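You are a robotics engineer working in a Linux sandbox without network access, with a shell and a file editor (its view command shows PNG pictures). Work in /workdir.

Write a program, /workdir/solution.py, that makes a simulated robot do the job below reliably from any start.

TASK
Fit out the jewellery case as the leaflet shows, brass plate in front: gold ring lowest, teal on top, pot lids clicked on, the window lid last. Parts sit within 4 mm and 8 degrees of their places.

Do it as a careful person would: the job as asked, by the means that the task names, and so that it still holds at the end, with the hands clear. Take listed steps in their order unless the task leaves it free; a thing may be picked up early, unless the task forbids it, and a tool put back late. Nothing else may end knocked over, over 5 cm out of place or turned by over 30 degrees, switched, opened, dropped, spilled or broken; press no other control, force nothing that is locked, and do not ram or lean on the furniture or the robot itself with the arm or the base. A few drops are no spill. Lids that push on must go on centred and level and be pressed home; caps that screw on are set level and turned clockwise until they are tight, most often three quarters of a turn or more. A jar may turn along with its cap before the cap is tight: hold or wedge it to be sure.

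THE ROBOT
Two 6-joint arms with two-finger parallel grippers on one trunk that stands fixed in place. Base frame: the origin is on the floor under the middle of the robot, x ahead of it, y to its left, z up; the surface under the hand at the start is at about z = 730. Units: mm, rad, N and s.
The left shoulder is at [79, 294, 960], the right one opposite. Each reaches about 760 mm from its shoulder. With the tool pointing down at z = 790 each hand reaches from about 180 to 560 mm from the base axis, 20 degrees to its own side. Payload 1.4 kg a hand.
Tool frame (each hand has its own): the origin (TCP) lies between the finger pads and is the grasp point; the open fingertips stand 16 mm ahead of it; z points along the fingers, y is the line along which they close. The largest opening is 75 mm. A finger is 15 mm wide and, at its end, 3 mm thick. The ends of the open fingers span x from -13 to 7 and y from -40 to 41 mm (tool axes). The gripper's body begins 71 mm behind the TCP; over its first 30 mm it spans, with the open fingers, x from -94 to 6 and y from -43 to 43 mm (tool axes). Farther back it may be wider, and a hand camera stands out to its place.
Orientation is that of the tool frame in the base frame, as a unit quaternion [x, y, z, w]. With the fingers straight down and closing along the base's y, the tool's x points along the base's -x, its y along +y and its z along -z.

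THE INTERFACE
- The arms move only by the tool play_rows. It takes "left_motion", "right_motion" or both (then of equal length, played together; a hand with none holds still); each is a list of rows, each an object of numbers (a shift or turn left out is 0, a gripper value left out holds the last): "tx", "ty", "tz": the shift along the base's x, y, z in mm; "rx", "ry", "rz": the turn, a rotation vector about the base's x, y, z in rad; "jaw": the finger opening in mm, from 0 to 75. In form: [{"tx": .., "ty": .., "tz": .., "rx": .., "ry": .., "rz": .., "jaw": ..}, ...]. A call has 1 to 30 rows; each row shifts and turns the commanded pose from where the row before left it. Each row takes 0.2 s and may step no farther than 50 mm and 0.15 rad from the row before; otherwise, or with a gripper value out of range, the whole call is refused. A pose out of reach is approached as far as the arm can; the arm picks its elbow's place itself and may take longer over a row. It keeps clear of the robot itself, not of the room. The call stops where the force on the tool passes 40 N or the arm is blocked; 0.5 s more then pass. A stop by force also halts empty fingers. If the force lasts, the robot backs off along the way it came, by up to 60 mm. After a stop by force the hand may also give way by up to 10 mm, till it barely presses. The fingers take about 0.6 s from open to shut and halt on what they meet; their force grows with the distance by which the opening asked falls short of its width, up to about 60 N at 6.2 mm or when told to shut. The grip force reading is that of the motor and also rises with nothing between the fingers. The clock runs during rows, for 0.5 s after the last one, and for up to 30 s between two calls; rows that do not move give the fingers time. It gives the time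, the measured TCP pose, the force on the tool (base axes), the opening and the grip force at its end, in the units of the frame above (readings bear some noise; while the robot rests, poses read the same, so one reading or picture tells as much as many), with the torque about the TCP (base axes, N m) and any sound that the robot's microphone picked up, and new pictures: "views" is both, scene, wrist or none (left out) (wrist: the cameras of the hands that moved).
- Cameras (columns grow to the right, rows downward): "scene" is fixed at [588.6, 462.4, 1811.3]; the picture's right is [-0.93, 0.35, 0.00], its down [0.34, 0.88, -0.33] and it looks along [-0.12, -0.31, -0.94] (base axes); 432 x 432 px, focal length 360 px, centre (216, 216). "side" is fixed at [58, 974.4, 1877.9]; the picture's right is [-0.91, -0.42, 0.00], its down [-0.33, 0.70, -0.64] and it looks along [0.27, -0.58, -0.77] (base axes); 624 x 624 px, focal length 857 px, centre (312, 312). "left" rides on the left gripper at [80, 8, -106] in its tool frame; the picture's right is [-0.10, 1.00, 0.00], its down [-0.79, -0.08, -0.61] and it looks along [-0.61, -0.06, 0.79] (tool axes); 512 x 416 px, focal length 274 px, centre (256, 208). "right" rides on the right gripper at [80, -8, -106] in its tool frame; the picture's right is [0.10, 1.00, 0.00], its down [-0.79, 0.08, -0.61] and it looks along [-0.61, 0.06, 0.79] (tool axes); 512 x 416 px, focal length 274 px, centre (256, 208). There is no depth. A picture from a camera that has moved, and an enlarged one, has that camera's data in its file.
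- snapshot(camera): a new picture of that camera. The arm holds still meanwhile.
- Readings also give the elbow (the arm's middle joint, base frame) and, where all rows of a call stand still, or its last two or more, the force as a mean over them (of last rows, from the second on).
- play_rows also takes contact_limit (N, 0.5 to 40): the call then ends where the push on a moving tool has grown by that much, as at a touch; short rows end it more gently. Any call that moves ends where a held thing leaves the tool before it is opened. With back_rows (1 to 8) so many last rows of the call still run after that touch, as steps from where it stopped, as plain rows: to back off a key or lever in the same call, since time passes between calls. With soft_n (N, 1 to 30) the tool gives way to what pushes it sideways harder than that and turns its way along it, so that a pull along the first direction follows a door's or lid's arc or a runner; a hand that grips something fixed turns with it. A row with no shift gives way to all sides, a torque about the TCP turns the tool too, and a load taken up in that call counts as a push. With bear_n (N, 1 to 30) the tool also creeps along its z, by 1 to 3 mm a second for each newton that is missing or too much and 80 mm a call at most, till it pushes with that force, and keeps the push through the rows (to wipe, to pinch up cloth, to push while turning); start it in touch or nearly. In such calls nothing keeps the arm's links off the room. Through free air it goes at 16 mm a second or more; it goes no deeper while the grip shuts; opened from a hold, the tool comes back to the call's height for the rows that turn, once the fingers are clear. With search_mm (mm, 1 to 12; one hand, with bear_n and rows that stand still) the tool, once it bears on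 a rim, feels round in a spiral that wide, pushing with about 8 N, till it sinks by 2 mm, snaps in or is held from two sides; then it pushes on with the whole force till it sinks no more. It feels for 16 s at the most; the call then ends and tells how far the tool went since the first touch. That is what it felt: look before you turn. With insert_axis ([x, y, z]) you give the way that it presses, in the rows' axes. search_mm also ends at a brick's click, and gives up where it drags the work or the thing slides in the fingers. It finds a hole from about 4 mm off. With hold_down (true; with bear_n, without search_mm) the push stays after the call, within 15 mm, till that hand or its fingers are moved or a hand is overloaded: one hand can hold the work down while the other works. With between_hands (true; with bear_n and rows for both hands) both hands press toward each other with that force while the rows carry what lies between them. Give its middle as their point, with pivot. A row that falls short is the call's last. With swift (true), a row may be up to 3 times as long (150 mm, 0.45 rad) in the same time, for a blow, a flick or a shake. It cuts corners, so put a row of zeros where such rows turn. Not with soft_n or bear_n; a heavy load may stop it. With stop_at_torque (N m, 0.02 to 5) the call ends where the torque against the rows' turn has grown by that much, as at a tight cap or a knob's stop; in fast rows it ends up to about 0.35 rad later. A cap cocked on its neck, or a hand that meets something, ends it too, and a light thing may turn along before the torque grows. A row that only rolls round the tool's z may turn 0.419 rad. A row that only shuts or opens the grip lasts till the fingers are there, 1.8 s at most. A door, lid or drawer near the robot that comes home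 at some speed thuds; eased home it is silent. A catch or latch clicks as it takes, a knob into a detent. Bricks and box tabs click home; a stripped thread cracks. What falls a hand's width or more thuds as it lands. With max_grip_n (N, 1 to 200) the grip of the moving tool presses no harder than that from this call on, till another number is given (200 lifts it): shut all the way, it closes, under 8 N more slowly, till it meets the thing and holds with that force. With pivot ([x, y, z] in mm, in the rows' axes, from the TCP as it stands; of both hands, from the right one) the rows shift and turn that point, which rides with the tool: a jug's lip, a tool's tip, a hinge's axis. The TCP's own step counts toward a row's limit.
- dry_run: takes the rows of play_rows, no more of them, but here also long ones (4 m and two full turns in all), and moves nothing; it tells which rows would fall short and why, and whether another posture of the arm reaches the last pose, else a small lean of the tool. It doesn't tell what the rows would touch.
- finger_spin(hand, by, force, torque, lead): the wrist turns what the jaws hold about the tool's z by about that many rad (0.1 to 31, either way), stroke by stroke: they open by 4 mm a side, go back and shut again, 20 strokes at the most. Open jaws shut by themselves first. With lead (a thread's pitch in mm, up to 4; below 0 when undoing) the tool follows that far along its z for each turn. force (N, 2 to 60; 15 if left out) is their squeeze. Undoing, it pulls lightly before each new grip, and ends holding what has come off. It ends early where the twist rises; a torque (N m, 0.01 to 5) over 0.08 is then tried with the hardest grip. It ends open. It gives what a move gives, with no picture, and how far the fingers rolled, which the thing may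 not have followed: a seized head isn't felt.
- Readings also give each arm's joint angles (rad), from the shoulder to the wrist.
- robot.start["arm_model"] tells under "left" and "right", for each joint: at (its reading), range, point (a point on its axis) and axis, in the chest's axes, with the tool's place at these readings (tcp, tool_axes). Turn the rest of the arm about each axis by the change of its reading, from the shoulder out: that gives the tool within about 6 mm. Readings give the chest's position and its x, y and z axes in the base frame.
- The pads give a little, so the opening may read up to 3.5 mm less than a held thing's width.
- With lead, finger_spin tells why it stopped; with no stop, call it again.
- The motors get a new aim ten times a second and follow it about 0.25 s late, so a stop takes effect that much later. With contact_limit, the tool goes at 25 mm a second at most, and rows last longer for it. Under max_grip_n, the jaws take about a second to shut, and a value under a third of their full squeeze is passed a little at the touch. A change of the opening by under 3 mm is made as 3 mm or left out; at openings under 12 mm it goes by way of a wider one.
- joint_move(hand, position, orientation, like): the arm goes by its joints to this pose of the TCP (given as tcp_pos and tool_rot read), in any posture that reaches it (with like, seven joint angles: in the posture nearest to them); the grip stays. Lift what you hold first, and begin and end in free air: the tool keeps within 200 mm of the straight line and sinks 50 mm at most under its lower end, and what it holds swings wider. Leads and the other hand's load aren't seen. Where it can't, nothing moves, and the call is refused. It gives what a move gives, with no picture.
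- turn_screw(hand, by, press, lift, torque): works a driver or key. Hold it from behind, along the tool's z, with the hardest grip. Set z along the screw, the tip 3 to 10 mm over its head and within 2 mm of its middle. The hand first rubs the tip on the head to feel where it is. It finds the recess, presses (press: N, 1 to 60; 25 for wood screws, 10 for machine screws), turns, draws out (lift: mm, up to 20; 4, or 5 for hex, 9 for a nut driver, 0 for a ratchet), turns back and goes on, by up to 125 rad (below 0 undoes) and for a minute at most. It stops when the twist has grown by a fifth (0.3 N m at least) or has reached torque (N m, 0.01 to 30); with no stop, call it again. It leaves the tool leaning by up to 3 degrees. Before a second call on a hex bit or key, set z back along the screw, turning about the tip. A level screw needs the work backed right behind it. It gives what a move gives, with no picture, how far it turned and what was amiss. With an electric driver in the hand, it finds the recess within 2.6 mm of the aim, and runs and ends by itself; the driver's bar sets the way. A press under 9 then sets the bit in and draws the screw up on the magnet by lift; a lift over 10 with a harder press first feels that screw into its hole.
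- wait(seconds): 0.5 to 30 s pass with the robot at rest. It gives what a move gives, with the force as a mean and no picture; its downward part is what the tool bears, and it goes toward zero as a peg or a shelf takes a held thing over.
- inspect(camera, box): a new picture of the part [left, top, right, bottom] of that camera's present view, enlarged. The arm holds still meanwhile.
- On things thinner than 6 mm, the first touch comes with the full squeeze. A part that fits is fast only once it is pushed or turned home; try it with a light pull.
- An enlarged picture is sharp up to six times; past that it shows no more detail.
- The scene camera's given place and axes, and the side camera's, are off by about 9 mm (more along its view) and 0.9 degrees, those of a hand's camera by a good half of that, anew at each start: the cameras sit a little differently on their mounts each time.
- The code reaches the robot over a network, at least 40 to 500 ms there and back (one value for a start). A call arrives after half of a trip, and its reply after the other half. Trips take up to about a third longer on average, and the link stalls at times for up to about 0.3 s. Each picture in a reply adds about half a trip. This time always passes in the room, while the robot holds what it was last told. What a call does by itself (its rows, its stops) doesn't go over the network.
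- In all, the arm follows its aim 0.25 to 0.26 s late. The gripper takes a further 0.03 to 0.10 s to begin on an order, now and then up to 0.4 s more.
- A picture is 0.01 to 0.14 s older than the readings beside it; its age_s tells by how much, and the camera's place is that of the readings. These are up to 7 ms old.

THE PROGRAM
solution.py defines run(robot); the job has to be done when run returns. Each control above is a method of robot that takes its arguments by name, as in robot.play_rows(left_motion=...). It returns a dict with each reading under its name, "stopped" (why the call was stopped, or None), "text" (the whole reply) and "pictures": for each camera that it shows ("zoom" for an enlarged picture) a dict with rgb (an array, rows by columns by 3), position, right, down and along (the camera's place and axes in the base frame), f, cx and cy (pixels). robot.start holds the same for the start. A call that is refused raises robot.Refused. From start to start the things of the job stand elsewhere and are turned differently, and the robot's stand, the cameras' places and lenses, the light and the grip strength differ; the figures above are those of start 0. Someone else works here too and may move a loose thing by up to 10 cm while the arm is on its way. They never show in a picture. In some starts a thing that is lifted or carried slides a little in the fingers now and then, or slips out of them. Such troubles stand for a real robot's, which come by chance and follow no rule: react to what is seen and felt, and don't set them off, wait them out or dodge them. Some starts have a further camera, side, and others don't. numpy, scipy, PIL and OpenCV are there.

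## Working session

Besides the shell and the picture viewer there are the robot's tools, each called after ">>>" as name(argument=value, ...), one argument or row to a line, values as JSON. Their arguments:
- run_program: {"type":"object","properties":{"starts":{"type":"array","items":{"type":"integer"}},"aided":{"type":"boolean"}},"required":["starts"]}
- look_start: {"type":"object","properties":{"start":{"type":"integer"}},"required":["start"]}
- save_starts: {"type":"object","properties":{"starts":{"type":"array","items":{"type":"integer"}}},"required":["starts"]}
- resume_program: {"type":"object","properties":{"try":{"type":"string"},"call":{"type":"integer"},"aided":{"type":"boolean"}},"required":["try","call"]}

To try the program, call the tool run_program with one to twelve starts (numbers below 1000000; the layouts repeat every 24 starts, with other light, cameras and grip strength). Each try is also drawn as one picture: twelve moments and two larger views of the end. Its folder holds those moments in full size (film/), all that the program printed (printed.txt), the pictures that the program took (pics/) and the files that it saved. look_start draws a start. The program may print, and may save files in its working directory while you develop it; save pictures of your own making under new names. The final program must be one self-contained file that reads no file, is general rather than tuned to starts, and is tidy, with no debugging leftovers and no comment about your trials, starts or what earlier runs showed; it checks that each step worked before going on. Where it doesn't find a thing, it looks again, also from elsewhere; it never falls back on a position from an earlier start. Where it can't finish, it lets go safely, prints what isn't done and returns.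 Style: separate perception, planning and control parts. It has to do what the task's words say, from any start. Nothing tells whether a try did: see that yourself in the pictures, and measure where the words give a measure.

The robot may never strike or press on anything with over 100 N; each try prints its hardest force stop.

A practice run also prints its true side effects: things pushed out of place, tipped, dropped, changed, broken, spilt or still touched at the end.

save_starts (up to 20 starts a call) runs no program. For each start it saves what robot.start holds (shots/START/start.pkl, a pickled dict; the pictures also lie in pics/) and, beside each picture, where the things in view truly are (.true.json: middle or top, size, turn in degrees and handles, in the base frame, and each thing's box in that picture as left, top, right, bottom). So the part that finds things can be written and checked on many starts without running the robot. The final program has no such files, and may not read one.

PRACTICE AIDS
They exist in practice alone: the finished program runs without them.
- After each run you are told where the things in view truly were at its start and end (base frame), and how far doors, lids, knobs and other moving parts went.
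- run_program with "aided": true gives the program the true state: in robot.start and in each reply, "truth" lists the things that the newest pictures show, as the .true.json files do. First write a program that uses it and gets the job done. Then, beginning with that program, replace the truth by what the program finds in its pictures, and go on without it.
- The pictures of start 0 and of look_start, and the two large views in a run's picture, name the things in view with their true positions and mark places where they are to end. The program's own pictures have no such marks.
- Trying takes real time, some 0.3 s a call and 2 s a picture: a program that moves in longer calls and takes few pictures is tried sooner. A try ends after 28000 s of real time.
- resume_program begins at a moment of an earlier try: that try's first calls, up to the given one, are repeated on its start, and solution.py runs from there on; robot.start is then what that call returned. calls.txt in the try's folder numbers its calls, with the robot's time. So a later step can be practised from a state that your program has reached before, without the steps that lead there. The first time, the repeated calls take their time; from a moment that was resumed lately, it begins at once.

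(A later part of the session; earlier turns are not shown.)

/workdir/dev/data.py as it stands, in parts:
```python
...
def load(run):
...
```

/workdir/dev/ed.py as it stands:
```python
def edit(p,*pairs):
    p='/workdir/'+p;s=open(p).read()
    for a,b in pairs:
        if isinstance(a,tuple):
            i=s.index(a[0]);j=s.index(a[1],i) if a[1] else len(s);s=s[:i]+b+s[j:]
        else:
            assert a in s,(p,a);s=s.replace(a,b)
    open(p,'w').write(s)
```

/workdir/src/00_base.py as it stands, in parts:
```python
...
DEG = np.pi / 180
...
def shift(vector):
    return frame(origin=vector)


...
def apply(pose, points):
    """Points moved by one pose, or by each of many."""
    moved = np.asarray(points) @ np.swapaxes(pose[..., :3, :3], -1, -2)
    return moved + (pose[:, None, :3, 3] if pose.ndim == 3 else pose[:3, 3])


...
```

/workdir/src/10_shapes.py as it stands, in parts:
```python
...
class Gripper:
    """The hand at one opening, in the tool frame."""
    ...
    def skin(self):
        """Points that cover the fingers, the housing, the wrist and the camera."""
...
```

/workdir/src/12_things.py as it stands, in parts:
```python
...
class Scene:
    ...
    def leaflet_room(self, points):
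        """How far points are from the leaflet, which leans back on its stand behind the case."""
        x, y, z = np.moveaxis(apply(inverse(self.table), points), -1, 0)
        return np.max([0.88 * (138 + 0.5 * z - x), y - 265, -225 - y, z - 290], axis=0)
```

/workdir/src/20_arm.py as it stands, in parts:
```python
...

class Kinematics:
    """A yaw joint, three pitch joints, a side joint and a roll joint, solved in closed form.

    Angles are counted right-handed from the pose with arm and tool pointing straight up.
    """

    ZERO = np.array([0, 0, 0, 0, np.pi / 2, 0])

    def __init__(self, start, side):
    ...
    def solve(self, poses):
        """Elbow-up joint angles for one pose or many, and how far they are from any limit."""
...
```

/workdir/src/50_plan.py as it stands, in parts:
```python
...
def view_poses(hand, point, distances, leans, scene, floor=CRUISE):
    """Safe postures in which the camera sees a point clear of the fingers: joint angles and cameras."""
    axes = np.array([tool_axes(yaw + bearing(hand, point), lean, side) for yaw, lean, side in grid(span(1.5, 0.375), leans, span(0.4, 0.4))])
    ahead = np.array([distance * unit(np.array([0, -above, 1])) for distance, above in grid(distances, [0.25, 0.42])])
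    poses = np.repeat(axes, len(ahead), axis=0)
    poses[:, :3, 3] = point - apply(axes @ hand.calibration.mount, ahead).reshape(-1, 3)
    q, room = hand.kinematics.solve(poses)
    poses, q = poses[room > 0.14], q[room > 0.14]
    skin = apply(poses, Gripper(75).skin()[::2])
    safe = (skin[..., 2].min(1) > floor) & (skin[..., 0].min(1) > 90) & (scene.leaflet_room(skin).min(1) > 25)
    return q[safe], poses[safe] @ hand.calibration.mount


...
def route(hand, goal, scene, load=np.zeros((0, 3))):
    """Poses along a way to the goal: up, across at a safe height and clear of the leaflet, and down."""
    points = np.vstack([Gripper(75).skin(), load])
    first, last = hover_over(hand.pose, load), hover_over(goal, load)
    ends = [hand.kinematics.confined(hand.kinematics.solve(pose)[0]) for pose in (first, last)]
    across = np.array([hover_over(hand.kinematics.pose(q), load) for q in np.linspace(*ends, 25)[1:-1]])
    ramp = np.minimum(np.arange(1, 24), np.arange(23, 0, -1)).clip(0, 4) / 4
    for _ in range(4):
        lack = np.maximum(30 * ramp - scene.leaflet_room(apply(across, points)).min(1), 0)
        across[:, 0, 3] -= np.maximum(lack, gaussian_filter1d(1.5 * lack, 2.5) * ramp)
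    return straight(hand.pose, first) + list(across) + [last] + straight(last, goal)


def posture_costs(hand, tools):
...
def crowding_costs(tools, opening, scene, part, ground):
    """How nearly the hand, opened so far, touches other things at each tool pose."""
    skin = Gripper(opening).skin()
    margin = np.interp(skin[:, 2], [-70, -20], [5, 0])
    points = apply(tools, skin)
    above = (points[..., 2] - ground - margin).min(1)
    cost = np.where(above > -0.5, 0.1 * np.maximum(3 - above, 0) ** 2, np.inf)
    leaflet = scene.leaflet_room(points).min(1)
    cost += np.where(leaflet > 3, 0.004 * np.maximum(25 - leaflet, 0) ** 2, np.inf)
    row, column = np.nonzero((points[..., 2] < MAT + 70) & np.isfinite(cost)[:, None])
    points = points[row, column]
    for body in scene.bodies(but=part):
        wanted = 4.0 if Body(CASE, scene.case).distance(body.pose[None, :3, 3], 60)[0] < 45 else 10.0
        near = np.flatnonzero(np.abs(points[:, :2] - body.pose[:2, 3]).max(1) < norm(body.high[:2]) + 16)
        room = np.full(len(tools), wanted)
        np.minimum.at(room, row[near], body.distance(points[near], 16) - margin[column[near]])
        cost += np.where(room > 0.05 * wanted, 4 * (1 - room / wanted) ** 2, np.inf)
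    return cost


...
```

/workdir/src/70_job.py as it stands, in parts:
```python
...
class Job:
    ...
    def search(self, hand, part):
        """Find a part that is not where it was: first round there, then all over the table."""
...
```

```bash
cd /workdir; cat > tmp/body.py <<'E'
exec(open('/workdir/dev/lib.py').read())
import re
d=pickle.load(open('runs/023_start9/dry.pkl','rb'))
st=pickle.load(open('/workdir/shots/9/start.pkl','rb'))
K={s:Kinematics(st,s) for s in('left','right')}
print(K['left'].base)
S=Gripper(75).skin()
rows=[]
for side,A,t in d:
    m=re.search(r"\(row (\d+): ([^;]*); short by ([\d.]+)",t)
    if not m: print('none',t[:100]);continue
    N=int(m[1]);why=m[2];sh=float(m[3])
    if N<=3 or 'body' not in why:
        print('skip',side,N,why,A[:3,3]);continue
    x=330-10*(N-3)+sh
    P=shift([x-330,0,0])@A;pts=apply(P,S)
    rows.append((side,P))
rows.sort(key=lambda r:r[1][2,3])
for side,P in rows:
    pts=apply(P,S);out=[]
    for lo,hi in((700,800),(800,860),(860,920),(920,980),(980,1300)):
        sel=(pts[:,2]>lo)&(pts[:,2]<hi)
        out.append('%4d'%pts[sel,0].min() if sel.any() else '   -')
    k=pts[:,0].argmin()
    q,room=K[side].solve(P)
    print(side[0],P[:3,3].round(),'yaw %4d lean %3d'%(np.arctan2(-P[1,0],-P[0,0])/DEG,np.arccos(-P[2,2])/DEG),' '.join(out),S[k],pts[k].round())
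E
python3 tmp/body.py
```

```text
[ 60. 300. 960.]
skip left 2 joint 4 at its end (1 is at the shoulder) [330.  -19.2 770. ]
skip left 2 the arm would meet the other arm [ 330.  -154.3  752. ]
skip left 3 the arm would meet the other arm [330.  -11.1 770. ]
none every row is in reach
skip left 3 the arm would meet the other arm [330.   61.5 880. ]
none every row is in reach
none every row is in reach
none every row is in reach
skip left 2 the arm would meet the other arm [ 330.  -161.5  880. ]
none every row is in reach
skip left 2 the arm would meet the other arm [ 330.  -198.6  840. ]
skip left 3 the arm would meet the other arm [330.   -3.8 880. ]
skip left 2 the arm would meet the other arm [330.  -99.8 840. ]
skip left 2 the arm would meet the other arm [ 330.  -113.5  840. ]
skip left 2 the arm would meet the other arm [ 330.  -182.4  770. ]
none every row is in reach
none every row is in reach
skip left 2 the arm would meet the other arm [330.  -76.5 880. ]
skip left 2 joint 4 at its end (1 is at the shoulder) [330.  166.9 840. ]
skip left 22 joint 6 at its end (1 is at the shoulder) [330.   76.6 880. ]
none every row is in reach
none every row is in reach
skip right 2 joint 4 at its end (1 is at the shoulder) [330.  144.9 770. ]
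none every row is in reach
l [202. 487. 752.] yaw  -18 lean  27   67   53  124  103   85 [ 100.  -22. -132.] [ 53. 515. 823.]
l [223. 465. 752.] yaw  -38 lean  21  168   98  176  148  136 [ 100.  -22. -132.] [ 99. 536. 838.]
l [224. 323. 752.] yaw   76 lean  10  166  163  184  205  209 [  6.  63. -54.] [164. 342. 806.]
r [ 298. -386.  752.] yaw  -21 lean  20  255  160  256  224  212 [ 100.  -22. -132.] [ 161. -354.  842.]
r [ 228. -358.  752.] yaw  -73 lean   8  167  162  174  195  191 [  6.  -63.5 -70. ] [ 163. -360.  820.]
r [ 287. -461.  752.] yaw  -27 lean  14  243  161  187  232  223 [ 100.  -22. -132.] [ 161. -420.  854.]
r [ 125. -501.  752.] yaw -127 lean   3   47   19   60   62   64 [-94. -63. -54.] [  20. -534.  812.]
l [245. 376. 770.] yaw  105 lean  10  188  161  180  205  207 [-94.  63. -54.] [162. 438. 840.]
l [282. 391. 770.] yaw  -21 lean  22  246  140  165  216  183 [ 100.  -22. -132.] [140. 422. 852.]
l [149. 475. 770.] yaw   21 lean  12  125  130   69   76  195 [ 100.   22. -100.] [ 70. 468. 889.]
l [307.  69. 770.] yaw  -14 lean  25  276  158  239  235  198 [ 100.  -22. -132.] [159.  84. 846.]
l [158. 435. 770.] yaw   36 lean   6  125  120   74  167  171 [ 100.   22. -100.] [ 74. 401. 881.]
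l [220. 304. 770.] yaw   51 lean   6  172  134  132  192  186 [ 100.   22. -132.] [132. 228. 890.]
l [228. 183. 770.] yaw  -83 lean   6  176  165  183  202  202 [  6.  -63.5 -70. ] [165. 174. 840.]
l [200. 434. 770.] yaw  -33 lean   3  169  163  110  204  207 [ 100.  -22. -100.] [110. 466. 877.]
l [294. 201. 770.] yaw  -21 lean  19  260  161  156  237  208 [ 100.  -22. -132.] [156. 231. 860.]
l [224. 232. 770.] yaw   66 lean   0  176  163  164  201  202 [  6.   63.5 -70. ] [164. 252. 840.]
l [193. 176. 770.] yaw   29 lean  10  165  164  112  217  225 [ 100.   22. -100.] [113. 155. 887.]
l [264.  31. 770.] yaw -141 lean  12  208  162  179  219  227 [-94. -63. -54.] [162.  30. 843.]
l [280.  81. 770.] yaw   38 lean  18  234  164  160  226  204 [ 100.   22. -132.] [160.  12. 864.]
l [312. 429. 770.] yaw    8 lean  28  284  159  257  210  191 [ 100.   22. -132.] [160. 428. 839.]
l [245. 375. 770.] yaw  114 lean  25  192  161  163  221  230 [-94.  63. -54.] [162. 406. 859.]
l [229. 292. 770.] yaw   90 lean  21  176  164  164  198  199 [-94.   63.5 -70. ] [164. 353. 870.]
r [306. -76. 770.] yaw  -19 lean  25  271  159  239  233  196 [ 100.  -22. -132.] [160. -49. 846.]
r [ 255. -330.  770.] yaw  -22 lean   9  224  139  134  227  213 [ 100.  -22. -132.] [ 135. -304.  883.]
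r [ 226. -444.  770.] yaw  -92 lean  20  174  159  159  195  196 [-94.  -63.5 -70. ] [ 159. -504.  868.]
r [ 194. -200.  770.] yaw   27 lean   5  167  164  103  206  211 [ 100.   22. -100.] [ 104. -222.  879.]
r [ 227. -309.  770.] yaw  -84 lean   1  175  163  181  198  198 [  6.  -63.5 -70. ] [ 163. -310.  840.]
r [ 212. -478.  770.] yaw -113 lean  21  159  127  128  183  190 [-94. -63. -54.] [ 127. -514.  855.]
l [260. 240. 800.] yaw -109 lean  16  211  162  184  190  181 [-94.  -63.5 -70. ] [163. 159. 841.]
l [212.  26. 800.] yaw  -45 lean   2  177  164  129  130  206 [ 100.  -22. -100.] [130.  79. 904.]
l [232. 208. 800.] yaw  -51 lean  23  194  132  124  170  148 [ 100.  -22. -132.] [124. 306. 881.]
l [191. 314. 800.] yaw   27 lean  15  163  166  132  119  244 [ 100.   22. -100.] [120. 302. 924.]
l [230. 182. 800.] yaw  -53 lean  20  191  135  129  175  157 [ 100.  -22. -132.] [129. 281. 889.]
l [229. -12. 800.] yaw -107 lean  22  184  163  148  194  200 [-94. -63. -54.] [149. -56. 886.]
l [231.  -7. 800.] yaw -124 lean  23  188  163  142  196  207 [-94. -63. -54.] [142. -25. 887.]
l [227. 196. 800.] yaw  -92 lean  19  184  164  161  196  196 [-94.  -63.5 -70. ] [161. 133. 898.]
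l [227. 126. 800.] yaw -109 lean  26  182  162  148  170  203 [-94. -63. -54.] [148.  91. 891.]
r [ 262. -138.  800.] yaw  126 lean   4  218  173  158  199  202 [-94.  63. -54.] [ 159. -103.  861.]
r [ 229. -199.  800.] yaw   73 lean   8  185  164  163  195  192 [  6.   63.5 -70. ] [ 163. -197.  868.]
l [214. 312. 840.] yaw   88 lean  20    -  164  149  150  182 [  6.   63.5 -70. ] [150. 283. 904.]
l [207.  45. 840.] yaw   39 lean  27    -  163   76   97   99 [ 100.   22. -132.] [ 77. -32. 910.]
l [201. 165. 840.] yaw   43 lean  15    -  165  163  135  141 [ 100.   22. -100.] [135. 132. 963.]
l [190.  63. 840.] yaw   23 lean  15    -  164  169  116  124 [ 100.   22. -100.] [117.  55. 963.]
l [205. 416. 840.] yaw  -49 lean   0    -  165  152  123  189 [ 100.  -22. -132.] [123. 479. 972.]
l [211. 326. 840.] yaw   79 lean   5    -  163  148  167  173 [  6.   63.5 -70. ] [149. 339. 910.]
l [191.  55. 840.] yaw   23 lean   8    -  164  151   73  154 [ 100.   22. -132.] [ 73.  28. 956.]
l [181. 114. 840.] yaw    2 lean  24    -  164   34   47   78 [ 100.   22. -132.] [ 34. 129. 918.]
l [150. 419. 840.] yaw   35 lean   9    -  119  115   70   75 [ 100.   22. -100.] [ 71. 389. 955.]
l [207. 269. 840.] yaw  -46 lean  15    -  163  106  100  144 [ 100.  -22. -132.] [101. 349. 941.]
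l [176. 393. 840.] yaw    7 lean   2    -  164  164   78  192 [ 100.   22. -100.] [ 78. 403. 944.]
r [ 212. -341.  840.] yaw  -93 lean   0    -  162  142  161  177 [-94.  -63.5 -70. ] [ 143. -430.  911.]
r [ 215. -277.  840.] yaw   71 lean  23    -  163  144  147  155 [  6.   63.5 -70. ] [ 144. -289.  902.]
r [175.  -4. 840.] yaw    3 lean   6    -  164  158   60  156 [ 100.   22. -132.] [ 60.  12. 960.]
r [ 222. -192.  840.] yaw   13 lean  28    -  195   70   96  101 [ 100.   22. -132.] [  70. -206.  909.]
l [191. 312. 880.] yaw   74 lean   7    -    -  133  125  139 [  6.   63.5 -70. ] [126. 314. 949.]
l [243. 234. 880.] yaw  -33 lean  26    -    -  188  107  135 [ 100.  -22. -132.] [107. 299. 953.]
l [165. 367. 880.] yaw  105 lean   4    -    -   87   77  110 [-94.   63.5 -70. ] [ 77. 447. 942.]
l [141. 383. 880.] yaw   91 lean  16    -    -   74   74  106 [-94.   63.5 -70. ] [ 74. 492. 920.]
l [201. 195. 880.] yaw  -28 lean   6    -    -  165   92   89 [ 100.  -22. -132.] [ 89. 230. 999.]
l [156. 214. 880.] yaw   52 lean  14    -    -  113  110   94 [ 100.   22. -100.] [  94.  170. 1001.]
l [120. 426. 880.] yaw  -42 lean  15    -    -   70   11    8 [ 100.  -22. -132.] [  8. 498. 981.]
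r [ 111. -415.  880.] yaw    3 lean   3    -    -  101  104   16 [ 100.   22. -100.] [  17. -399.  986.]
r [  91. -414.  880.] yaw  -23 lean   5    -    -   60  -17  -19 [ 100.  -22. -132.] [ -20. -391. 1003.]
r [ 179. -247.  880.] yaw  -64 lean   5    -    -  127  121  121 [ 100.  -22. -100.] [ 121. -176.  990.]
r [  92. -150.  880.] yaw  -46 lean   8    -    -   50   47   17 [ 100.  -22. -100.] [  18. -104.  993.]
r [ 249. -383.  880.] yaw  -33 lean  20    -    -  201  120  163 [ 100.  -22. -132.] [ 121. -323.  968.]
l [157. 278. 930.] yaw   28 lean   0    -    -  132  122   57 [ 100.   22. -132.] [  58.  248. 1061.]
l [110. 197. 930.] yaw    0 lean   8    -    -  101  102   24 [ 100.   22. -100.] [  25.  218. 1043.]
l [231. 367. 930.] yaw   18 lean  20    -    -  216  187   92 [ 100.   22. -132.] [  92.  342. 1020.]
l [161. 358. 930.] yaw  -14 lean  19    -    -  148  122   21 [ 100.  -22. -132.] [  22.  372. 1021.]
```

```bash
cd /workdir; tail -n 50 runs/023_start9/out.txt | cut -c1-900 | head -60; cat runs/021_start9/out.txt | cut -c1-170 | sed -n '1,400p' | grep -v sink | sed -n '95,215p'
```

```text
89|    TEXT None [] []
90|    TEXT None [] []
91|    TEXT None [] []
93|    TEXT None [] []
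94|    TEXT None [] []
95|    TEXT None [] []
96|    TEXT None [] []
97|    TEXT None [] []
97| time: 9.6
left_tcp_pos: [249.9, 560.4, 1004.1]
left_tool_rot: [-0.435, 0.898, 0.027, 0.052]
left_force: [-4.0, -5.8, -3.8]
left_ft_torque: [0.0, -0.1, -0.06]
left_finger_gap: 74.9
left_gripper_force: 0.1
left_joint angles: [-0.935, 0.26, 0.0, 1.421, 1.344, 1.571, -0.033]
left_elbow: [112.0, 370.8, 1215.1]
right_tcp_pos: [170.1, -158.8, 864.3]
right_tool_rot: [-0.007, 1.0, 0.004, -0.013]
right_force: [5.5, 2.0, 0.0]
right_ft_torque: [-0.04, 0.06, 0.04]
right_finger_gap: 74.9
right_gripper_force: 0.0
right_joint angles: [0.726, -0.112, 0.0, 2.414, 0.853, 1.548, 0.71]
right_elbow: [53.3, -306.1, 1221.9]
right hand out of reach, approached as far as the arm can: row 6 (row 6: the arm would meet the robot's body; short by 33.0 mm and 0.0 rad)
right joints allow a turn about the tool's z of: [0.0, 0.0]
chest position: [-0.0, 0.0, 960.0]
chest axes: [[1.0, 0.0, 0.0], [0.0, 1.0, 0.0], [0.0, 0.0, 1.0]] ['stopped', 'text', 'time', 'left_tcp_pos', 'left_tool_rot', 'left_force', 'left_ft_torque', 'left_finger_gap', 'left_gripper_force', 'left_joint angles', 'left_elbow', 'right_tcp_pos', 'right_tool_rot', 'right_force', 'right_ft_torque', 'right_finger_gap', 'right_gripper_force', 'right_joint angles', 'right_elbow', 'right hand out of reach, approached as far as the arm can', "right joints allow a turn about the tool's z of", 'chest position', 'chest axes', 'pictures']
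98| time: 10.5
left_tcp_pos: [249.9, 560.5, 1004.1]
left_tool_rot: [-0.435, 0.898, 0.027, 0.053]
left_force: [-3.6, -5.3, -3.9]
left_ft_torque: [0.03, -0.08, -0.08]
left_finger_gap: 74.9
left_gripper_force: 0.2
left_joint angles: [-0.935, 0.26, 0.0, 1.421, 1.344, 1.571, -0.033]
left_elbow: [112.0, 370.8, 1215.1]
right_tcp_pos: [179.6, -159.3, 861.4]
right_tool_rot: [0.0, 1.0, 0.006, -0.012]
right_force: [-4.5, -1.1, -0.2]
right_ft_torque: [0.0, 0.09, -0.04]
right_finger_gap: 74.9
right_gripper_force: 0.0
right_joint angles: [0.693, -0.086, 0.0, 2.403, 0.833, 1.548, 0.693]
right_elbow: [58.0, -301.9, 1223.1]
right joints allow a turn about the tool's z of: [0.349, -0.349]
chest position: [-0.0, 0.0, 960.0]
chest axes: [[1.0, 0.0, 0.0], [0.0, 1.0, 0.0], [0.0, 0.0, 1.0]] ['stopped', 'text', 'time', 'left_tcp_pos', 'left_tool_rot', 'left_force', 'left_ft_torque', 'left_finger_gap', 'left_gripper_force', 'left_joint angles', 'left_elbow', 'right_tcp_pos', 'right_tool_rot', 'right_force', 'right_ft_torque', 'right_finger_gap', 'right_gripper_force', 'right_joint angles', 'right_elbow', "right joints allow a turn about the tool's z of", 'chest position', 'chest axes', 'pictures']
98| END sim 10 real 43 cpu 0
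195|   case 64 1080 [ 0.7 -0.4  0.8  9.8  6.0  1.4]
195|   load 74 300 [ 0.1 -0.0  0.2  1.7 -3.7 -0.3] gap 3.9
195|   seated [ 0.2 -0.1  0.6  5.2 -7.5 -3.7]
200|   case 69 1805 [-0.7  0.1 -0.1  0.3  4.8 -0.8]
200|  examine short divider 89 131 [ 0.8 -0.2 -0.3  0.1  0.0 -0.3]
200| === 3 ring post  sim 403 real 400 cpu 27
200|  plan ring post L w15 o35 s2/0 h0 t0 c0.0
202|    TEXT None [] []
202|    off goal [ 12.9  39.2 -52.7  13.1   4.5 -17.2]
202|    restart left [ 220.5  247.0  833.4]
204|    TEXT None [] []
204|   spot ring post 72 101 [ 3.3 -0.9  0.1 -2.2  1.5  0.1]
204|   spot gold ring 75 65 [ 5.1 -5.6 -0.2 -0.2  0.1 -0.0]
206|   spot ring post 55 195 [ 0.5  0.3  1.7 -0.1 -0.4  0.0]
211|    trim 4 [ 0.7 -0.6  0.7  5.0  1.2 -0.7]
216|   gap 13.7 of 15 27.1
219|    off goal [   5.4   61.2 -121.7   63.9   -1.3  -27.1]
219|    restart left [ 447.3  125.0  857.1]
222|   case 73 2031 [ 1.0 -0.2  0.3 -1.3  0.4 -1.2]
222|   load 78 262 [ 0.7  0.0 -2.5  0.5 -6.5  0.0] gap 13.7
222|   line up [  1.7  -0.2 -16.9  -0.4   6.7  -0.0]
226|    trim 2 [  0.7  -0.5   1.7   4.8  -7.1 -21.0]
228|   case 73 2033 [ 0.3  0.6  0.2 -0.2 -0.8  2.7]
228|   load 80 258 [-0.0  0.0  0.0 -1.1 -0.2 -0.0] gap 13.7
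228|   line up [ 0.9  0.3  1.0  3.7 -7.3  0.0]
229|    trim 1 [ 0.2 -0.2 -0.0  5.0 -4.4 15.0]
243|   case 69 1731 [-0.3 -0.3 -0.5 -0.6 -3.6  1.8]
243|   load 75 261 [-0.2 -0.1  0.4  2.0  3.3  0.0] gap 13.7
243|   line up [-1.9  0.4 -1.2  8.7 23.5 -0.1]
246|    trim 2 [ 1.0 -0.6  2.3  4.0 14.1 -8.5]
249|   case 61 1702 [-0.2  0.1 -0.2 -1.7 -0.2 -0.4]
249|   load 75 262 [ 0.1  0.0 -0.2  0.6 -1.2  0.0] gap 13.7
249|    rub [-2.9  1.2] [ 0.0] [ 0.3] -1.4
250|    rub [ 0.6 -0.2] [-6.6] [ 0.3] 1.96
253|   case 68 1699 [-0.2  0.1 -0.0  2.1  1.4 -0.0]
253|   load 74 220 [-0.0 -0.0 -0.4  1.5 -9.1  0.0] gap 13.7
253|   seated [  0.1  -0.1   0.3  -8.8 -26.4   0.1]
258|   case 73 1823 [-0.2 -0.0  0.4  0.9  2.1 -2.1]
258|  examine ring post 73 161 [-0.1  0.0 -0.5 -0.0  0.3 -0.0]
258| === 4 pillow  sim 476 real 497 cpu 33
258|  plan pillow R w44 o64 s8/11 h0 t8 c1.0
260|   spot pillow 84 81 [-0.4  1.1 -1.7 -0.9  1.3  0.3]
260|   spot ring roll 70 89 [ 2.4  3.1 -2.9  3.0  3.3 -0.0]
260|   spot ring roll 56 81 [-0.1  1.1  1.1 -2.9  5.6 -0.8]
260|   spot red pot 75 169 [ 0.8  0.4 -1.1 -0.2 -0.0  0.1]
260|   spot white pot 64 116 [-0.7 -4.1 -3.7  0.2  0.2  0.0]
262|   spot pillow 78 105 [ 0.7  0.6 -2.0  0.6 -0.3 -0.1]
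263|    trim 1 [-1.0 -0.2 -0.9  2.0  6.7  0.3]
268|   gap 43.3 of 44 26.2
272|   case 62 1528 [ 0.1 -1.6  0.6  7.1  4.8  3.4]
272|   load 75 146 [  0.8   0.1   0.5   2.1 -18.0   8.7] gap 43.3
272|   line up [ -1.1  -2.3 -16.9 -16.7   3.7  13.3]
276|    trim 2 [ 0.7  0.5  1.6 -2.5 -5.2 -3.6]
278|   case 58 1390 [ 0.2  0.2  0.0  1.2  1.3 -2.9]
278|   load 82 148 [ 0.1  0.1 -0.2 -3.7  1.1 -2.8] gap 43.3
278|   line up [ 0.8  0.6  0.3  0.2 -7.2 -9.5]
278|    trim 0 [ 0.8  0.6  0.3  0.2 -7.2 -9.5]
281|   case 61 1410 [ 0.7  0.3  0.8  2.4 -5.2  1.1]
281|   load 82 150 [ 0.0  0.1 -0.0 -2.1  1.8 -1.2] gap 43.3
281|    rub [-1.0 -1.7] [ 0.0] [ 0.3] -2.0
282|    rub [ 2.0  1.6] [-7.4] [ 0.3] 2.11
296|   case 62 1074 [-0.8 -0.8 -1.2 -2.5  4.1  2.7]
296|   load 80 92 [-0.2 -0.1  0.1  1.3  3.8  0.2] gap 43.3
296|   seated [  1.7   2.1   2.0 -17.8  19.2  -9.1]
301|   case 64 1615 [-0.1  0.3  0.9  0.1  2.9 -1.5]
301|  examine pillow 76 91 [ 4.4  4.6  0.8  1.3 -0.7 -0.7]
301| === 5 ring roll  sim 539 real 600 cpu 41
301|  plan ring roll R w21 o41 s36/41 h0 t18 c2.7
302|   spot ring roll 74 93 [-0.6 -0.5  5.2 -2.7  0.7  0.1]
302|   spot ring roll 67 80 [-0.1 -1.8  2.6  0.7  0.1 -0.2]
302|   spot ring roll 69 84 [ 0.5 -1.3  1.9  1.4  0.1 -2.0]
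302|  plan ring roll R w21 o41 s35/41 h0 t18 c2.7
303|   spot ring roll 75 89 [-1.2  0.5  0.2 -0.9  0.2  0.0]
303|   spot ring roll 68 80 [-1.2  1.3  0.2  0.0  0.2  0.3]
303|   spot ring roll 71 89 [-0.1  0.8 -0.6  0.2  0.3  0.1]
305|   spot ring roll 65 137 [ 3.2  0.7 -1.7  0.5 -1.4 -0.0]
307|    trim 2 [-0.0  0.3  0.4  7.0  5.1  4.3]
311|   gap 19.9 of 21 27.3
315|   case 64 559 [  0.3  -1.0  -0.3  -2.1 -17.4   0.6]
315|   load 50 194 [ 0.9  0.2  0.5 -2.1 -3.0  0.3] gap 19.9
315|   line up [ -1.5  -3.1 -16.9  -8.5 -10.3  -2.6]
319|    trim 2 [-1.0 -1.4 -4.3 -6.1  8.6  1.1]
321|   case 61 662 [ 0.6  0.2  0.7  3.7 -2.7  4.3]
321|   load 51 193 [ 0.1 -0.0 -0.5  1.9 -3.0  1.1] gap 19.9
321|   line up [-0.6 -1.1 -4.5 -1.6  8.1  8.3]
325|    trim 2 [ 0.7 -0.1  1.6 -1.3 -4.3 -5.0]
331|   case 52 727 [-1.0 -0.1  0.4 -5.4  2.8 -1.3]
331|   load 58 191 [ 0.1 -0.1  0.1  1.9  3.9  1.1] gap 19.9
331|   line up [ -2.1  -0.6  -0.4 -19.6   6.4  -0.9]
334|    trim 2 [ -0.5   0.6   2.4 -16.8  -0.2  -7.4]
342|   case 44 710 [ 0.1  0.1 -1.1  0.7 -3.8  9.2]
342|   load 60 157 [ 0.4 -0.1 -0.5  3.9  2.2 -4.1] gap 19.9
342|    rub [-2.5 -3.3] [ 0.0] [ 0.3] 1.8
343|    rub [ 1.2  2.3] [-3.8] [ 0.3] 0.07
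351|   case 48 726 [ -0.2  -1.3  -0.4 -15.1  18.5 -22.4]
351|   load 66 98 [ 1.4  0.0 -1.8  0.6  3.6  0.8] gap 19.9
351|   seated [ -3.7   2.9   4.0  20.3 -15.4  26.1]
356|   case 51 747 [ -0.1   2.0   1.5  15.6 -16.7  13.2]
356|  examine ring roll 59 120 [-3.5  0.7  1.7  0.5  0.3  1.0]
356| === 6 ring roll  sim 616 real 714 cpu 55
356|  plan ring roll R w21 o41 s10/15 halt(216,-116)t0 c4.2
357|   spot ring roll 65 100 [-2.3 -1.9 -1.1  1.3  1.0 -0.1]
357|   spot ring roll 76 103 [-4.5 -1.3  0.9  2.0  1.1  0.7]
359|   spot ring roll 62 149 [ 0.9 -0.3 -1.1  0.4 -0.6 -0.2]
361|    trim 2 [ 1.0 -0.3  1.3 -1.5 -4.0 -2.2]
366|   gap 20.3 of 21 26.8
369|   load 60 95 [-1.6 -0.0 -2.7  1.9 -3.2  1.8] gap 20.3
370|    TEXT None [] []
371|    TEXT None [] []
372|    TEXT None [] []
373|    TEXT None [] []
376|  plan ring roll L w21 o41 s0/13 h0 t13 c0.9
377|    off goal [ -9.8   4.6 -75.4  85.8 -25.7  -7.3]
377|    restart right [ 247.3 -547.1 1021.7]
380|    TEXT None [] []
381|    TEXT None [] []
381|    off goal [ 52.7 -14.8   4.0  -1.4  -1.4 -25.5]
381|    restart left [ 233.3 -105.1  838.4]
383|    TEXT None [] []
383|   spot ring roll 76 88 [ -2.9  -4.8 -14.3   0.7  -0.7  -0.5]
383|   spot red pot 85 126 [ 0.4 -1.5  3.9 -0.6 -0.0  0.2]
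```

```bash
cd /workdir; cat > tmp/e.py <<'E'
exec(open('/workdir/dev/ed.py').read())
edit('src/20_arm.py',("class Kinematics:", '''def stand_room(points):
    """How far points are from where the robot halts before its own stand: the top plate and the two pedestals on it."""
    x, y, z = np.moveaxis(points, -1, 0)
    plate = np.max([x - 165, z - 876, np.abs(y) - 450], axis=0)
    return np.minimum(plate, np.maximum(np.hypot(x - 60, np.abs(y) - 300) - 78, z - 1060))


class Kinematics:'''))
edit('src/50_plan.py',
("(skin[..., 0].min(1) > 90)","(stand_room(skin).min(1) > 25)"),
("""        across[:, 0, 3] -= np.maximum(lack, gaussian_filter1d(1.5 * lack, 2.5) * ramp)
""","""        across[:, 0, 3] -= np.maximum(lack, gaussian_filter1d(1.5 * lack, 2.5) * ramp)
        lack = np.maximum(25 * ramp - stand_room(apply(across, points)).min(1), 0)
        across[:, [0, 2], 3] += 0.7 * np.maximum(lack, gaussian_filter1d(1.5 * lack, 2.5) * ramp)[:, None]
"""),
("""    leaflet = scene.leaflet_room(points).min(1)
    cost += np.where(leaflet > 3, 0.004 * np.maximum(25 - leaflet, 0) ** 2, np.inf)
""","""    for room in scene.leaflet_room(points).min(1), stand_room(points).min(1) - 3:
        cost += np.where(room > 3, 0.005 * np.maximum(25 - room, 0) ** 2, np.inf)
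"""))
E
python3 tmp/e.py; cat >> tmp/body.py <<'E'
print(np.sort([stand_room(apply(P,S)).min() for side,P in rows]))
E
python3 tmp/body.py | tail -3; (python3 dev/plan24.py 0 1 2 3 4 5 6 7 8 9 10 11 > tmp/p1.txt &  python3 dev/plan24.py 12 13 14 15 16 17 18 19 20 21 22 23 > tmp/p2.txt; wait); cat tmp/p1.txt tmp/p2.txt | grep -v '^$'
```

```text
[-33.2 -31.  -30.5 -24.4 -24.4 -23.5 -22.5 -21.  -19.1 -18.2 -17.6 -16.9 -14.9 -14.9 -14.5 -14.3 -13.3 -13.2 -13.2 -13.  -12.8 -12.5 -12.3 -12.3 -12.2 -12.1 -12.  -11.  -10.6  -8.6  -6.8  -6.5  -6.2
  -6.1  -5.9  -5.9  -5.9  -5.7  -5.6  -5.5  -5.4  -5.3  -5.3  -5.   -4.4  -4.4  -4.3  -4.2  -4.1  -3.6  -3.2  -3.1  -3.1  -2.9  -2.7  -2.5  -2.1  -2.   -2.   -1.9  -1.6  -1.6  -1.5  -1.4  -1.4  -0.8
  -0.5  -0.4  -0.    0.2   0.9]
0 [540. 170.] 21 moves 35s
1 [545.  30.] 20 moves 25s
2 [546. 220.] 19 moves 14s
3 [495.  68.] 20 moves 35s
4 [545.  80.] 21 moves 30s
5 [595. 130.] 24 moves 34s
   ring roll: R w71 o75 s55/55 halt(410,245)t0 c19.7 | L w21 o41 s30/30 h16 t0 c7.3
6 [545.  80.] 22 moves 41s
12 [495. 130.] 20 moves 37s
13 [594. 123.] 25 moves 58s
   ring roll: R w36 o56 s30/30 halt(513,-272)t89 c15.5 | R w71 o75 s30/48 halt(405,216)t12 c10.6 | L w21 o41 s23/26 h0 t13 c1.7
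14 [495. 130.] 20 moves 37s
15 [497. 216.] 20 moves 48s
16 [445.  68.] 20 moves 45s
17 [595.  88.] 22 moves 32s
   pillow: ASIDE white pot R w44 o64 s15/15 halt(485,-318)t0 c3.2 | R w62 o75 s50/50 mis10 halt(413,194)t0 c17.3 | L w44 o64 s30/38 h18 t24 c7.8
18 [496. 224.] 20 moves 25s
19 [605. 118.] 24 moves 29s
   ring roll: R w21 o41 s55/55 mis10 halt(465,188)t0 c16.1 | L w21 o41 s30/30 h16 t0 c7.8
20 [545. 180.] 20 moves 19s
   ring roll: R w21 o41 s50/50 mis20 halt(360,280)t0 c16.3 | L w21 o41 s15/15 h16 t0 c6.0
21 [444. 108.] 19 moves 24s
22 [594. 125.] 22 moves 18s
   ring roll: R w21 o41 s40/38 mis14 halt(407,221)t0 c17.0 | L w21 o41 s30/30 h16 t0 c7.4
23 [539. 176.] 21 moves 22s/workdir/dev/plan24.py:24: RuntimeWarning: invalid value encountered in arccos
  return '%s%s w%d o%d s%d/%d%s %s c%.1f'%(m.hand.side[0].upper(),'',m.grasp.width,m.opening,np.arccos(-t[2,2])/DEG+.5,np.arccos(-(g@m.grasp.pose)[2,2])/DEG+.5,' mis%d'%mis if mis>1 else '',rel,m.cost)
Traceback (most recent call last):
  File "/workdir/dev/plan24.py", line 39, in <module>
    line.append(describe(m,p,sc));cnt+=1;c0=max(c0,m.cost-4*m.halt)
                ~~~~~~~~^^^^^^^^
  File "/workdir/dev/plan24.py", line 24, in describe
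    return '%s%s w%d o%d s%d/%d%s %s c%.1f'%(m.hand.side[0].upper(),'',m.grasp.width,m.opening,np.arccos(-t[2,2])/DEG+.5,np.arccos(-(g@m.grasp.pose)[2,2])/DEG+.5,' mis%d'%mis if mis>1 else '',rel,m.cost)
           ~~~~~~~~~~~~~~~~~~~~~~~~~~~~~~~~^~~~~~~~~~~~~~~~~~~~~~~~~~~~~~~~~~~~~~~~~~~~~~~~~~~~~~~~~~~~~~~~~~~~~~~~~~~~~~~~~~~~~~~~~~~~~~~~~~~~~~~~~~~~~~~~~~~~~~~~~~~~~~~~~~~~~~~~~~~~~~~~~~~~~~~~~~~~~~~~
ValueError: cannot convert float NaN to integer
```

```bash
cd /workdir; sed -i 's/np.arccos(-t\[2,2\])/np.arccos(min(1,-t[2,2]))/; s/np.arccos(-(g@m.grasp.pose)\[2,2\])/np.arccos(min(1,-(g@m.grasp.pose)[2,2]))/' dev/plan24.py dev/harness.py; (python3 dev/plan24.py 7 8 9 10 11 > tmp/p1.txt &) ; cat runs/021_start9/out.txt | cut -c1-150 | awk -F'|' '($1>=30 && $1<=95) || ($1>=228 && $1<=253) || ($1>=278 && $1<=296)' ; sleep 100; cat tmp/p1.txt | grep -v '^$'
```

```text
30|   rack 79 707 [-3.0  0.6 -1.4  0.4  0.4  0.7]
32|   rack 76 753 [ 0.1  0.1  0.5  0.0 -0.2  0.0]
32|    trim 0 [ 0.3 -0.1  0.2  1.2 -1.2 -1.9]
33|    sink 14.4 [ 0.7 -0.5  0.1 -0.8 -5.0 -4.0] 3.3
34|    sink 9.6 [ 0.3  0.7  0.7  2.1 -4.6  2.7] 3.0
35|    sink 4.8 [-0.1  0.3 -0.5  1.5  2.4  2.6] 2.5
36|    sink 0.0 [-0.4  0.2  0.2  3.7  0.1  2.5] 3.6
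37|   gap 4.3 of 5 56.1
41|   helper [-246.1 -181.5  135.5]
43|   case 83 774 [-1.2 -0.3 -0.7 -3.9  3.5 -3.4]
44|   case 63 768 [ 1.4 -0.1  0.4  1.0 -0.0 -0.5]
44|   load 65 429 [-5.0  0.2 -0.3 -0.6 -6.6  3.0] gap 4.3
44|  replan long divider L w5 o25 s1/0 h0 t0 c0.1
46|   helper [-245.7 -181.3  136.8]
48|   case 84 770 [ 1.2  0.1 -0.1 -1.7 -1.3  1.6]
49|   case 63 752 [ 0.1 -0.4  0.5  1.9  1.3 -2.6]
49|   load 66 437 [-0.0  0.0 -0.1 -0.4 -0.6  0.3] gap 4.3
49|   line up [  2.6  -0.7 -14.9  -2.0  -2.6  -1.2]
53|    trim 2 [ 1.7 -1.1  3.6 -3.0  0.9 -5.1]
54|   case 84 785 [-0.0 -0.0  0.1 -0.8 -1.9  1.3]
55|   case 60 796 [ 0.2 -0.4  0.8  3.4  3.6 -4.5]
55|   load 67 446 [-0.0  0.0  0.1 -0.3 -3.0 -0.7] gap 4.3
55|   line up [ 1.6 -1.0  2.7 -0.7 -0.8 -4.5]
58|    trim 2 [ 0.8 -0.7  1.5  1.7  2.3  3.9]
59|    sink 16.9 [ 2.0 -0.3  0.7  2.6 -5.4 -2.4] 1.7
60|    sink 13.5 [ 0.3  0.4 -0.4  3.8 -1.5  2.3] 2.2
61|    sink 10.1 [-2.0  1.0 -1.1  4.1  6.2  2.3] 2.6
62|    sink 6.7 [-0.1 -0.2  0.2 -0.3 -0.9  0.6] 1.9
63|    sink 3.4 [-1.0  0.0 -1.1  1.5  5.3 -2.9] 3.2
64|    sink 0.0 [ 1.0 -0.2  1.6  0.9 -4.4  0.4] 1.4
65|   case 80 810 [-0.1 -0.0  0.0  0.1 -2.4 -0.4]
66|   case 62 740 [ 0.5 -0.5  0.5  2.0  6.1 -4.4]
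66|   load 64 436 [ 0.2  0.0  0.4 -1.2  1.9 -0.5] gap 4.3
66|   line up [ 0.8 -0.5  2.0 -0.9 -5.6 -0.5]
68|    trim 2 [ 0.2  0.0  0.3  2.4 -1.5 -0.1]
69|    sink 29.1 [-0.9  0.6 -2.9  5.8  3.9 -0.1] -2.4
70|    sink 25.4 [ 0.5 -0.3  0.6  4.5  1.8 -0.1] 3.1
71|    sink 21.8 [ 0.5 -0.3 -0.2  3.5  0.2 -0.1] 2.3
72|    sink 18.2 [ 0.6 -0.3  1.5  1.3 -3.4 -0.1] 1.7
73|    sink 14.5 [ 0.7 -0.2  0.9  0.8 -5.9 -0.0] 1.3
74|    sink 10.9 [-0.4  0.3 -2.0  3.2 -0.7 -0.0] 3.0
75|    sink 7.3 [-0.1  0.1  0.3  3.6  0.3 -0.0] 2.3
76|    sink 3.6 [ 0.2 -0.2  0.8  1.2 -2.9 -0.0] 2.7
77|    sink 0.0 [-0.4 -0.2 -0.9  0.4 -1.3 -0.0] 3.0
78|   case 77 739 [-0.1 -0.0  0.2  1.4 -5.8  1.8]
79|   case 65 692 [ 0.8 -0.5  0.5  2.1 11.7 -5.0]
79|   load 78 286 [ 0.0  0.0  0.1 -1.7 -0.2  0.9] gap 4.3
79|   seated [ 0.6  0.2 -0.4 -2.0  5.4 -2.7]
84|   case 71 1354 [-0.9  0.7 -0.8  4.7 16.1 -2.7]
84|  examine long divider 78 202 [ 0.3  1.3  1.1  0.7 -0.3 -0.1]
84| === 1 short divider  sim 226 real 145 cpu 12
84|  plan short divider L w5 o25 s0/0 h0 t0 c0.1
87|   rack 75 587 [-0.6  8.3  0.2  0.3  0.1  0.1]
87|  plan short divider L w5 o25 s1/0 h0 t0 c0.1
88|   rack 69 563 [-0.7 -0.8  0.2  0.0  0.0 -0.0]
90|   rack 79 591 [ 0.8  1.2 -0.4 -0.1 -0.0  0.0]
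90|    trim 0 [ 0.3  0.4 -0.1  0.1  1.0 -1.3]
91|    sink 14.7 [ 2.3  1.7  1.5  1.6 -8.5  1.4] 3.1
92|    sink 9.8 [-1.3 -1.2 -0.8 -8.2  4.5  1.3] 1.9
93|    sink 4.9 [-0.1  0.8 -0.4  0.3  0.7  1.4] 2.6
94|    sink 0.0 [-0.2  0.3  0.0  2.4 -1.4  0.1] 3.3
95|   gap 3.9 of 5 56.4
228|   case 73 2033 [ 0.3  0.6  0.2 -0.2 -0.8  2.7]
228|   load 80 258 [-0.0  0.0  0.0 -1.1 -0.2 -0.0] gap 13.7
228|   line up [ 0.9  0.3  1.0  3.7 -7.3  0.0]
229|    trim 1 [ 0.2 -0.2 -0.0  5.0 -4.4 15.0]
230|    sink 42.8 [ 0.3 -0.2 -1.8  6.2 -1.3 10.0] -1.0
231|    sink 38.9 [-0.2  0.1 -0.1  9.2  5.4 10.0] -1.5
232|    sink 35.0 [ 0.4  0.5 -0.5  9.8  8.0 -6.4] -1.7
233|    sink 31.1 [ -0.3   0.2   0.5   8.3  17.1 -15.9] -0.9
234|    sink 27.3 [  1.2  -1.5   0.5   2.9  17.0 -18.2] -1.0
235|    sink 23.4 [ -1.0   0.4  -0.6   8.1  28.4 -37.3] -2.0
236|    sink 19.5 [  0.5  -0.2  -0.5   8.6  29.6 -38.9] -1.1
237|    sink 15.6 [  1.0  -0.4   2.0   6.2  24.1 -39.4] 1.6
238|    sink 11.7 [ -0.1   0.1   0.0   9.0  30.4 -40.7] 2.7
239|    sink 7.8 [ -0.2  -0.1  -1.3   8.6  29.7 -33.8] 2.5
240|    sink 3.9 [  1.2  -0.7   1.9   4.3  20.5 -35.4] 2.8
241|    sink 0.0 [ -1.4   0.5  -1.3   8.7  30.3 -37.4] 2.3
243|   case 69 1731 [-0.3 -0.3 -0.5 -0.6 -3.6  1.8]
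243|   load 75 261 [-0.2 -0.1  0.4  2.0  3.3  0.0] gap 13.7
243|   line up [-1.9  0.4 -1.2  8.7 23.5 -0.1]
246|    trim 2 [ 1.0 -0.6  2.3  4.0 14.1 -8.5]
247|    sink 2.9 [ -2.7   1.1  -5.7  10.8  29.7 -14.0] -1.4
249|   case 61 1702 [-0.2  0.1 -0.2 -1.7 -0.2 -0.4]
249|   load 75 262 [ 0.1  0.0 -0.2  0.6 -1.2  0.0] gap 13.7
249|    rub [-2.9  1.2] [ 0.0] [ 0.3] -1.4
250|    rub [ 0.6 -0.2] [-6.6] [ 0.3] 1.96
251|    sink 0.0 [ 0.1 -0.0 -0.8  3.6 16.4 -0.1] 4.8
253|   case 68 1699 [-0.2  0.1 -0.0  2.1  1.4 -0.0]
253|   load 74 220 [-0.0 -0.0 -0.4  1.5 -9.1  0.0] gap 13.7
253|   seated [  0.1  -0.1   0.3  -8.8 -26.4   0.1]
278|   case 58 1390 [ 0.2  0.2  0.0  1.2  1.3 -2.9]
278|   load 82 148 [ 0.1  0.1 -0.2 -3.7  1.1 -2.8] gap 43.3
278|   line up [ 0.8  0.6  0.3  0.2 -7.2 -9.5]
278|    trim 0 [ 0.8  0.6  0.3  0.2 -7.2 -9.5]
279|    sink 50.4 [ -1.8  -2.1  -5.0 -12.1   3.5  -3.5] -2.0
281|   case 61 1410 [ 0.7  0.3  0.8  2.4 -5.2  1.1]
281|   load 82 150 [ 0.0  0.1 -0.0 -2.1  1.8 -1.2] gap 43.3
281|    rub [-1.0 -1.7] [ 0.0] [ 0.3] -2.0
282|    rub [ 2.0  1.6] [-7.4] [ 0.3] 2.11
283|    sink 43.2 [ -0.1  -0.8   2.9   1.4 -13.0   1.7] 1.4
284|    sink 39.3 [  0.6  -0.3   1.8   3.9 -16.4   6.9] 2.3
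285|    sink 35.4 [ -0.4  -0.8  -0.2   4.0 -13.9   3.2] 1.6
286|    sink 31.4 [ -0.0  -0.3   0.6   8.0 -16.9   3.3] 1.5
287|    sink 27.5 [  0.3   1.0  -0.4  14.5 -18.6   3.8] 2.0
288|    sink 23.6 [  1.9   2.1   3.8  23.0 -29.4   3.2] -0.1
289|    sink 19.7 [ -0.9  -0.8  -0.2  12.7 -19.3  -0.6] 0.1
290|    sink 15.7 [  0.1  -0.1  -1.3  16.0 -23.7   4.3] 1.4
291|    sink 11.8 [  1.0   1.0  -0.3  21.8 -29.1   4.4] 1.8
292|    sink 7.9 [ -1.8  -2.5  -3.7   9.1 -19.2   4.4] 1.7
293|    sink 3.9 [ -1.9  -2.4  -1.4  11.5 -20.4   4.5] 2.4
294|    sink 0.0 [ -1.0  -1.3  -1.9  16.5 -24.6   5.6] 4.0
296|   case 62 1074 [-0.8 -0.8 -1.2 -2.5  4.1  2.7]
296|   load 80 92 [-0.2 -0.1  0.1  1.3  3.8  0.2] gap 43.3
296|   seated [  1.7   2.1   2.0 -17.8  19.2  -9.1]
7 [439. 168.] 20 moves 36s
8 [487.  78.] 20 moves 29s
```

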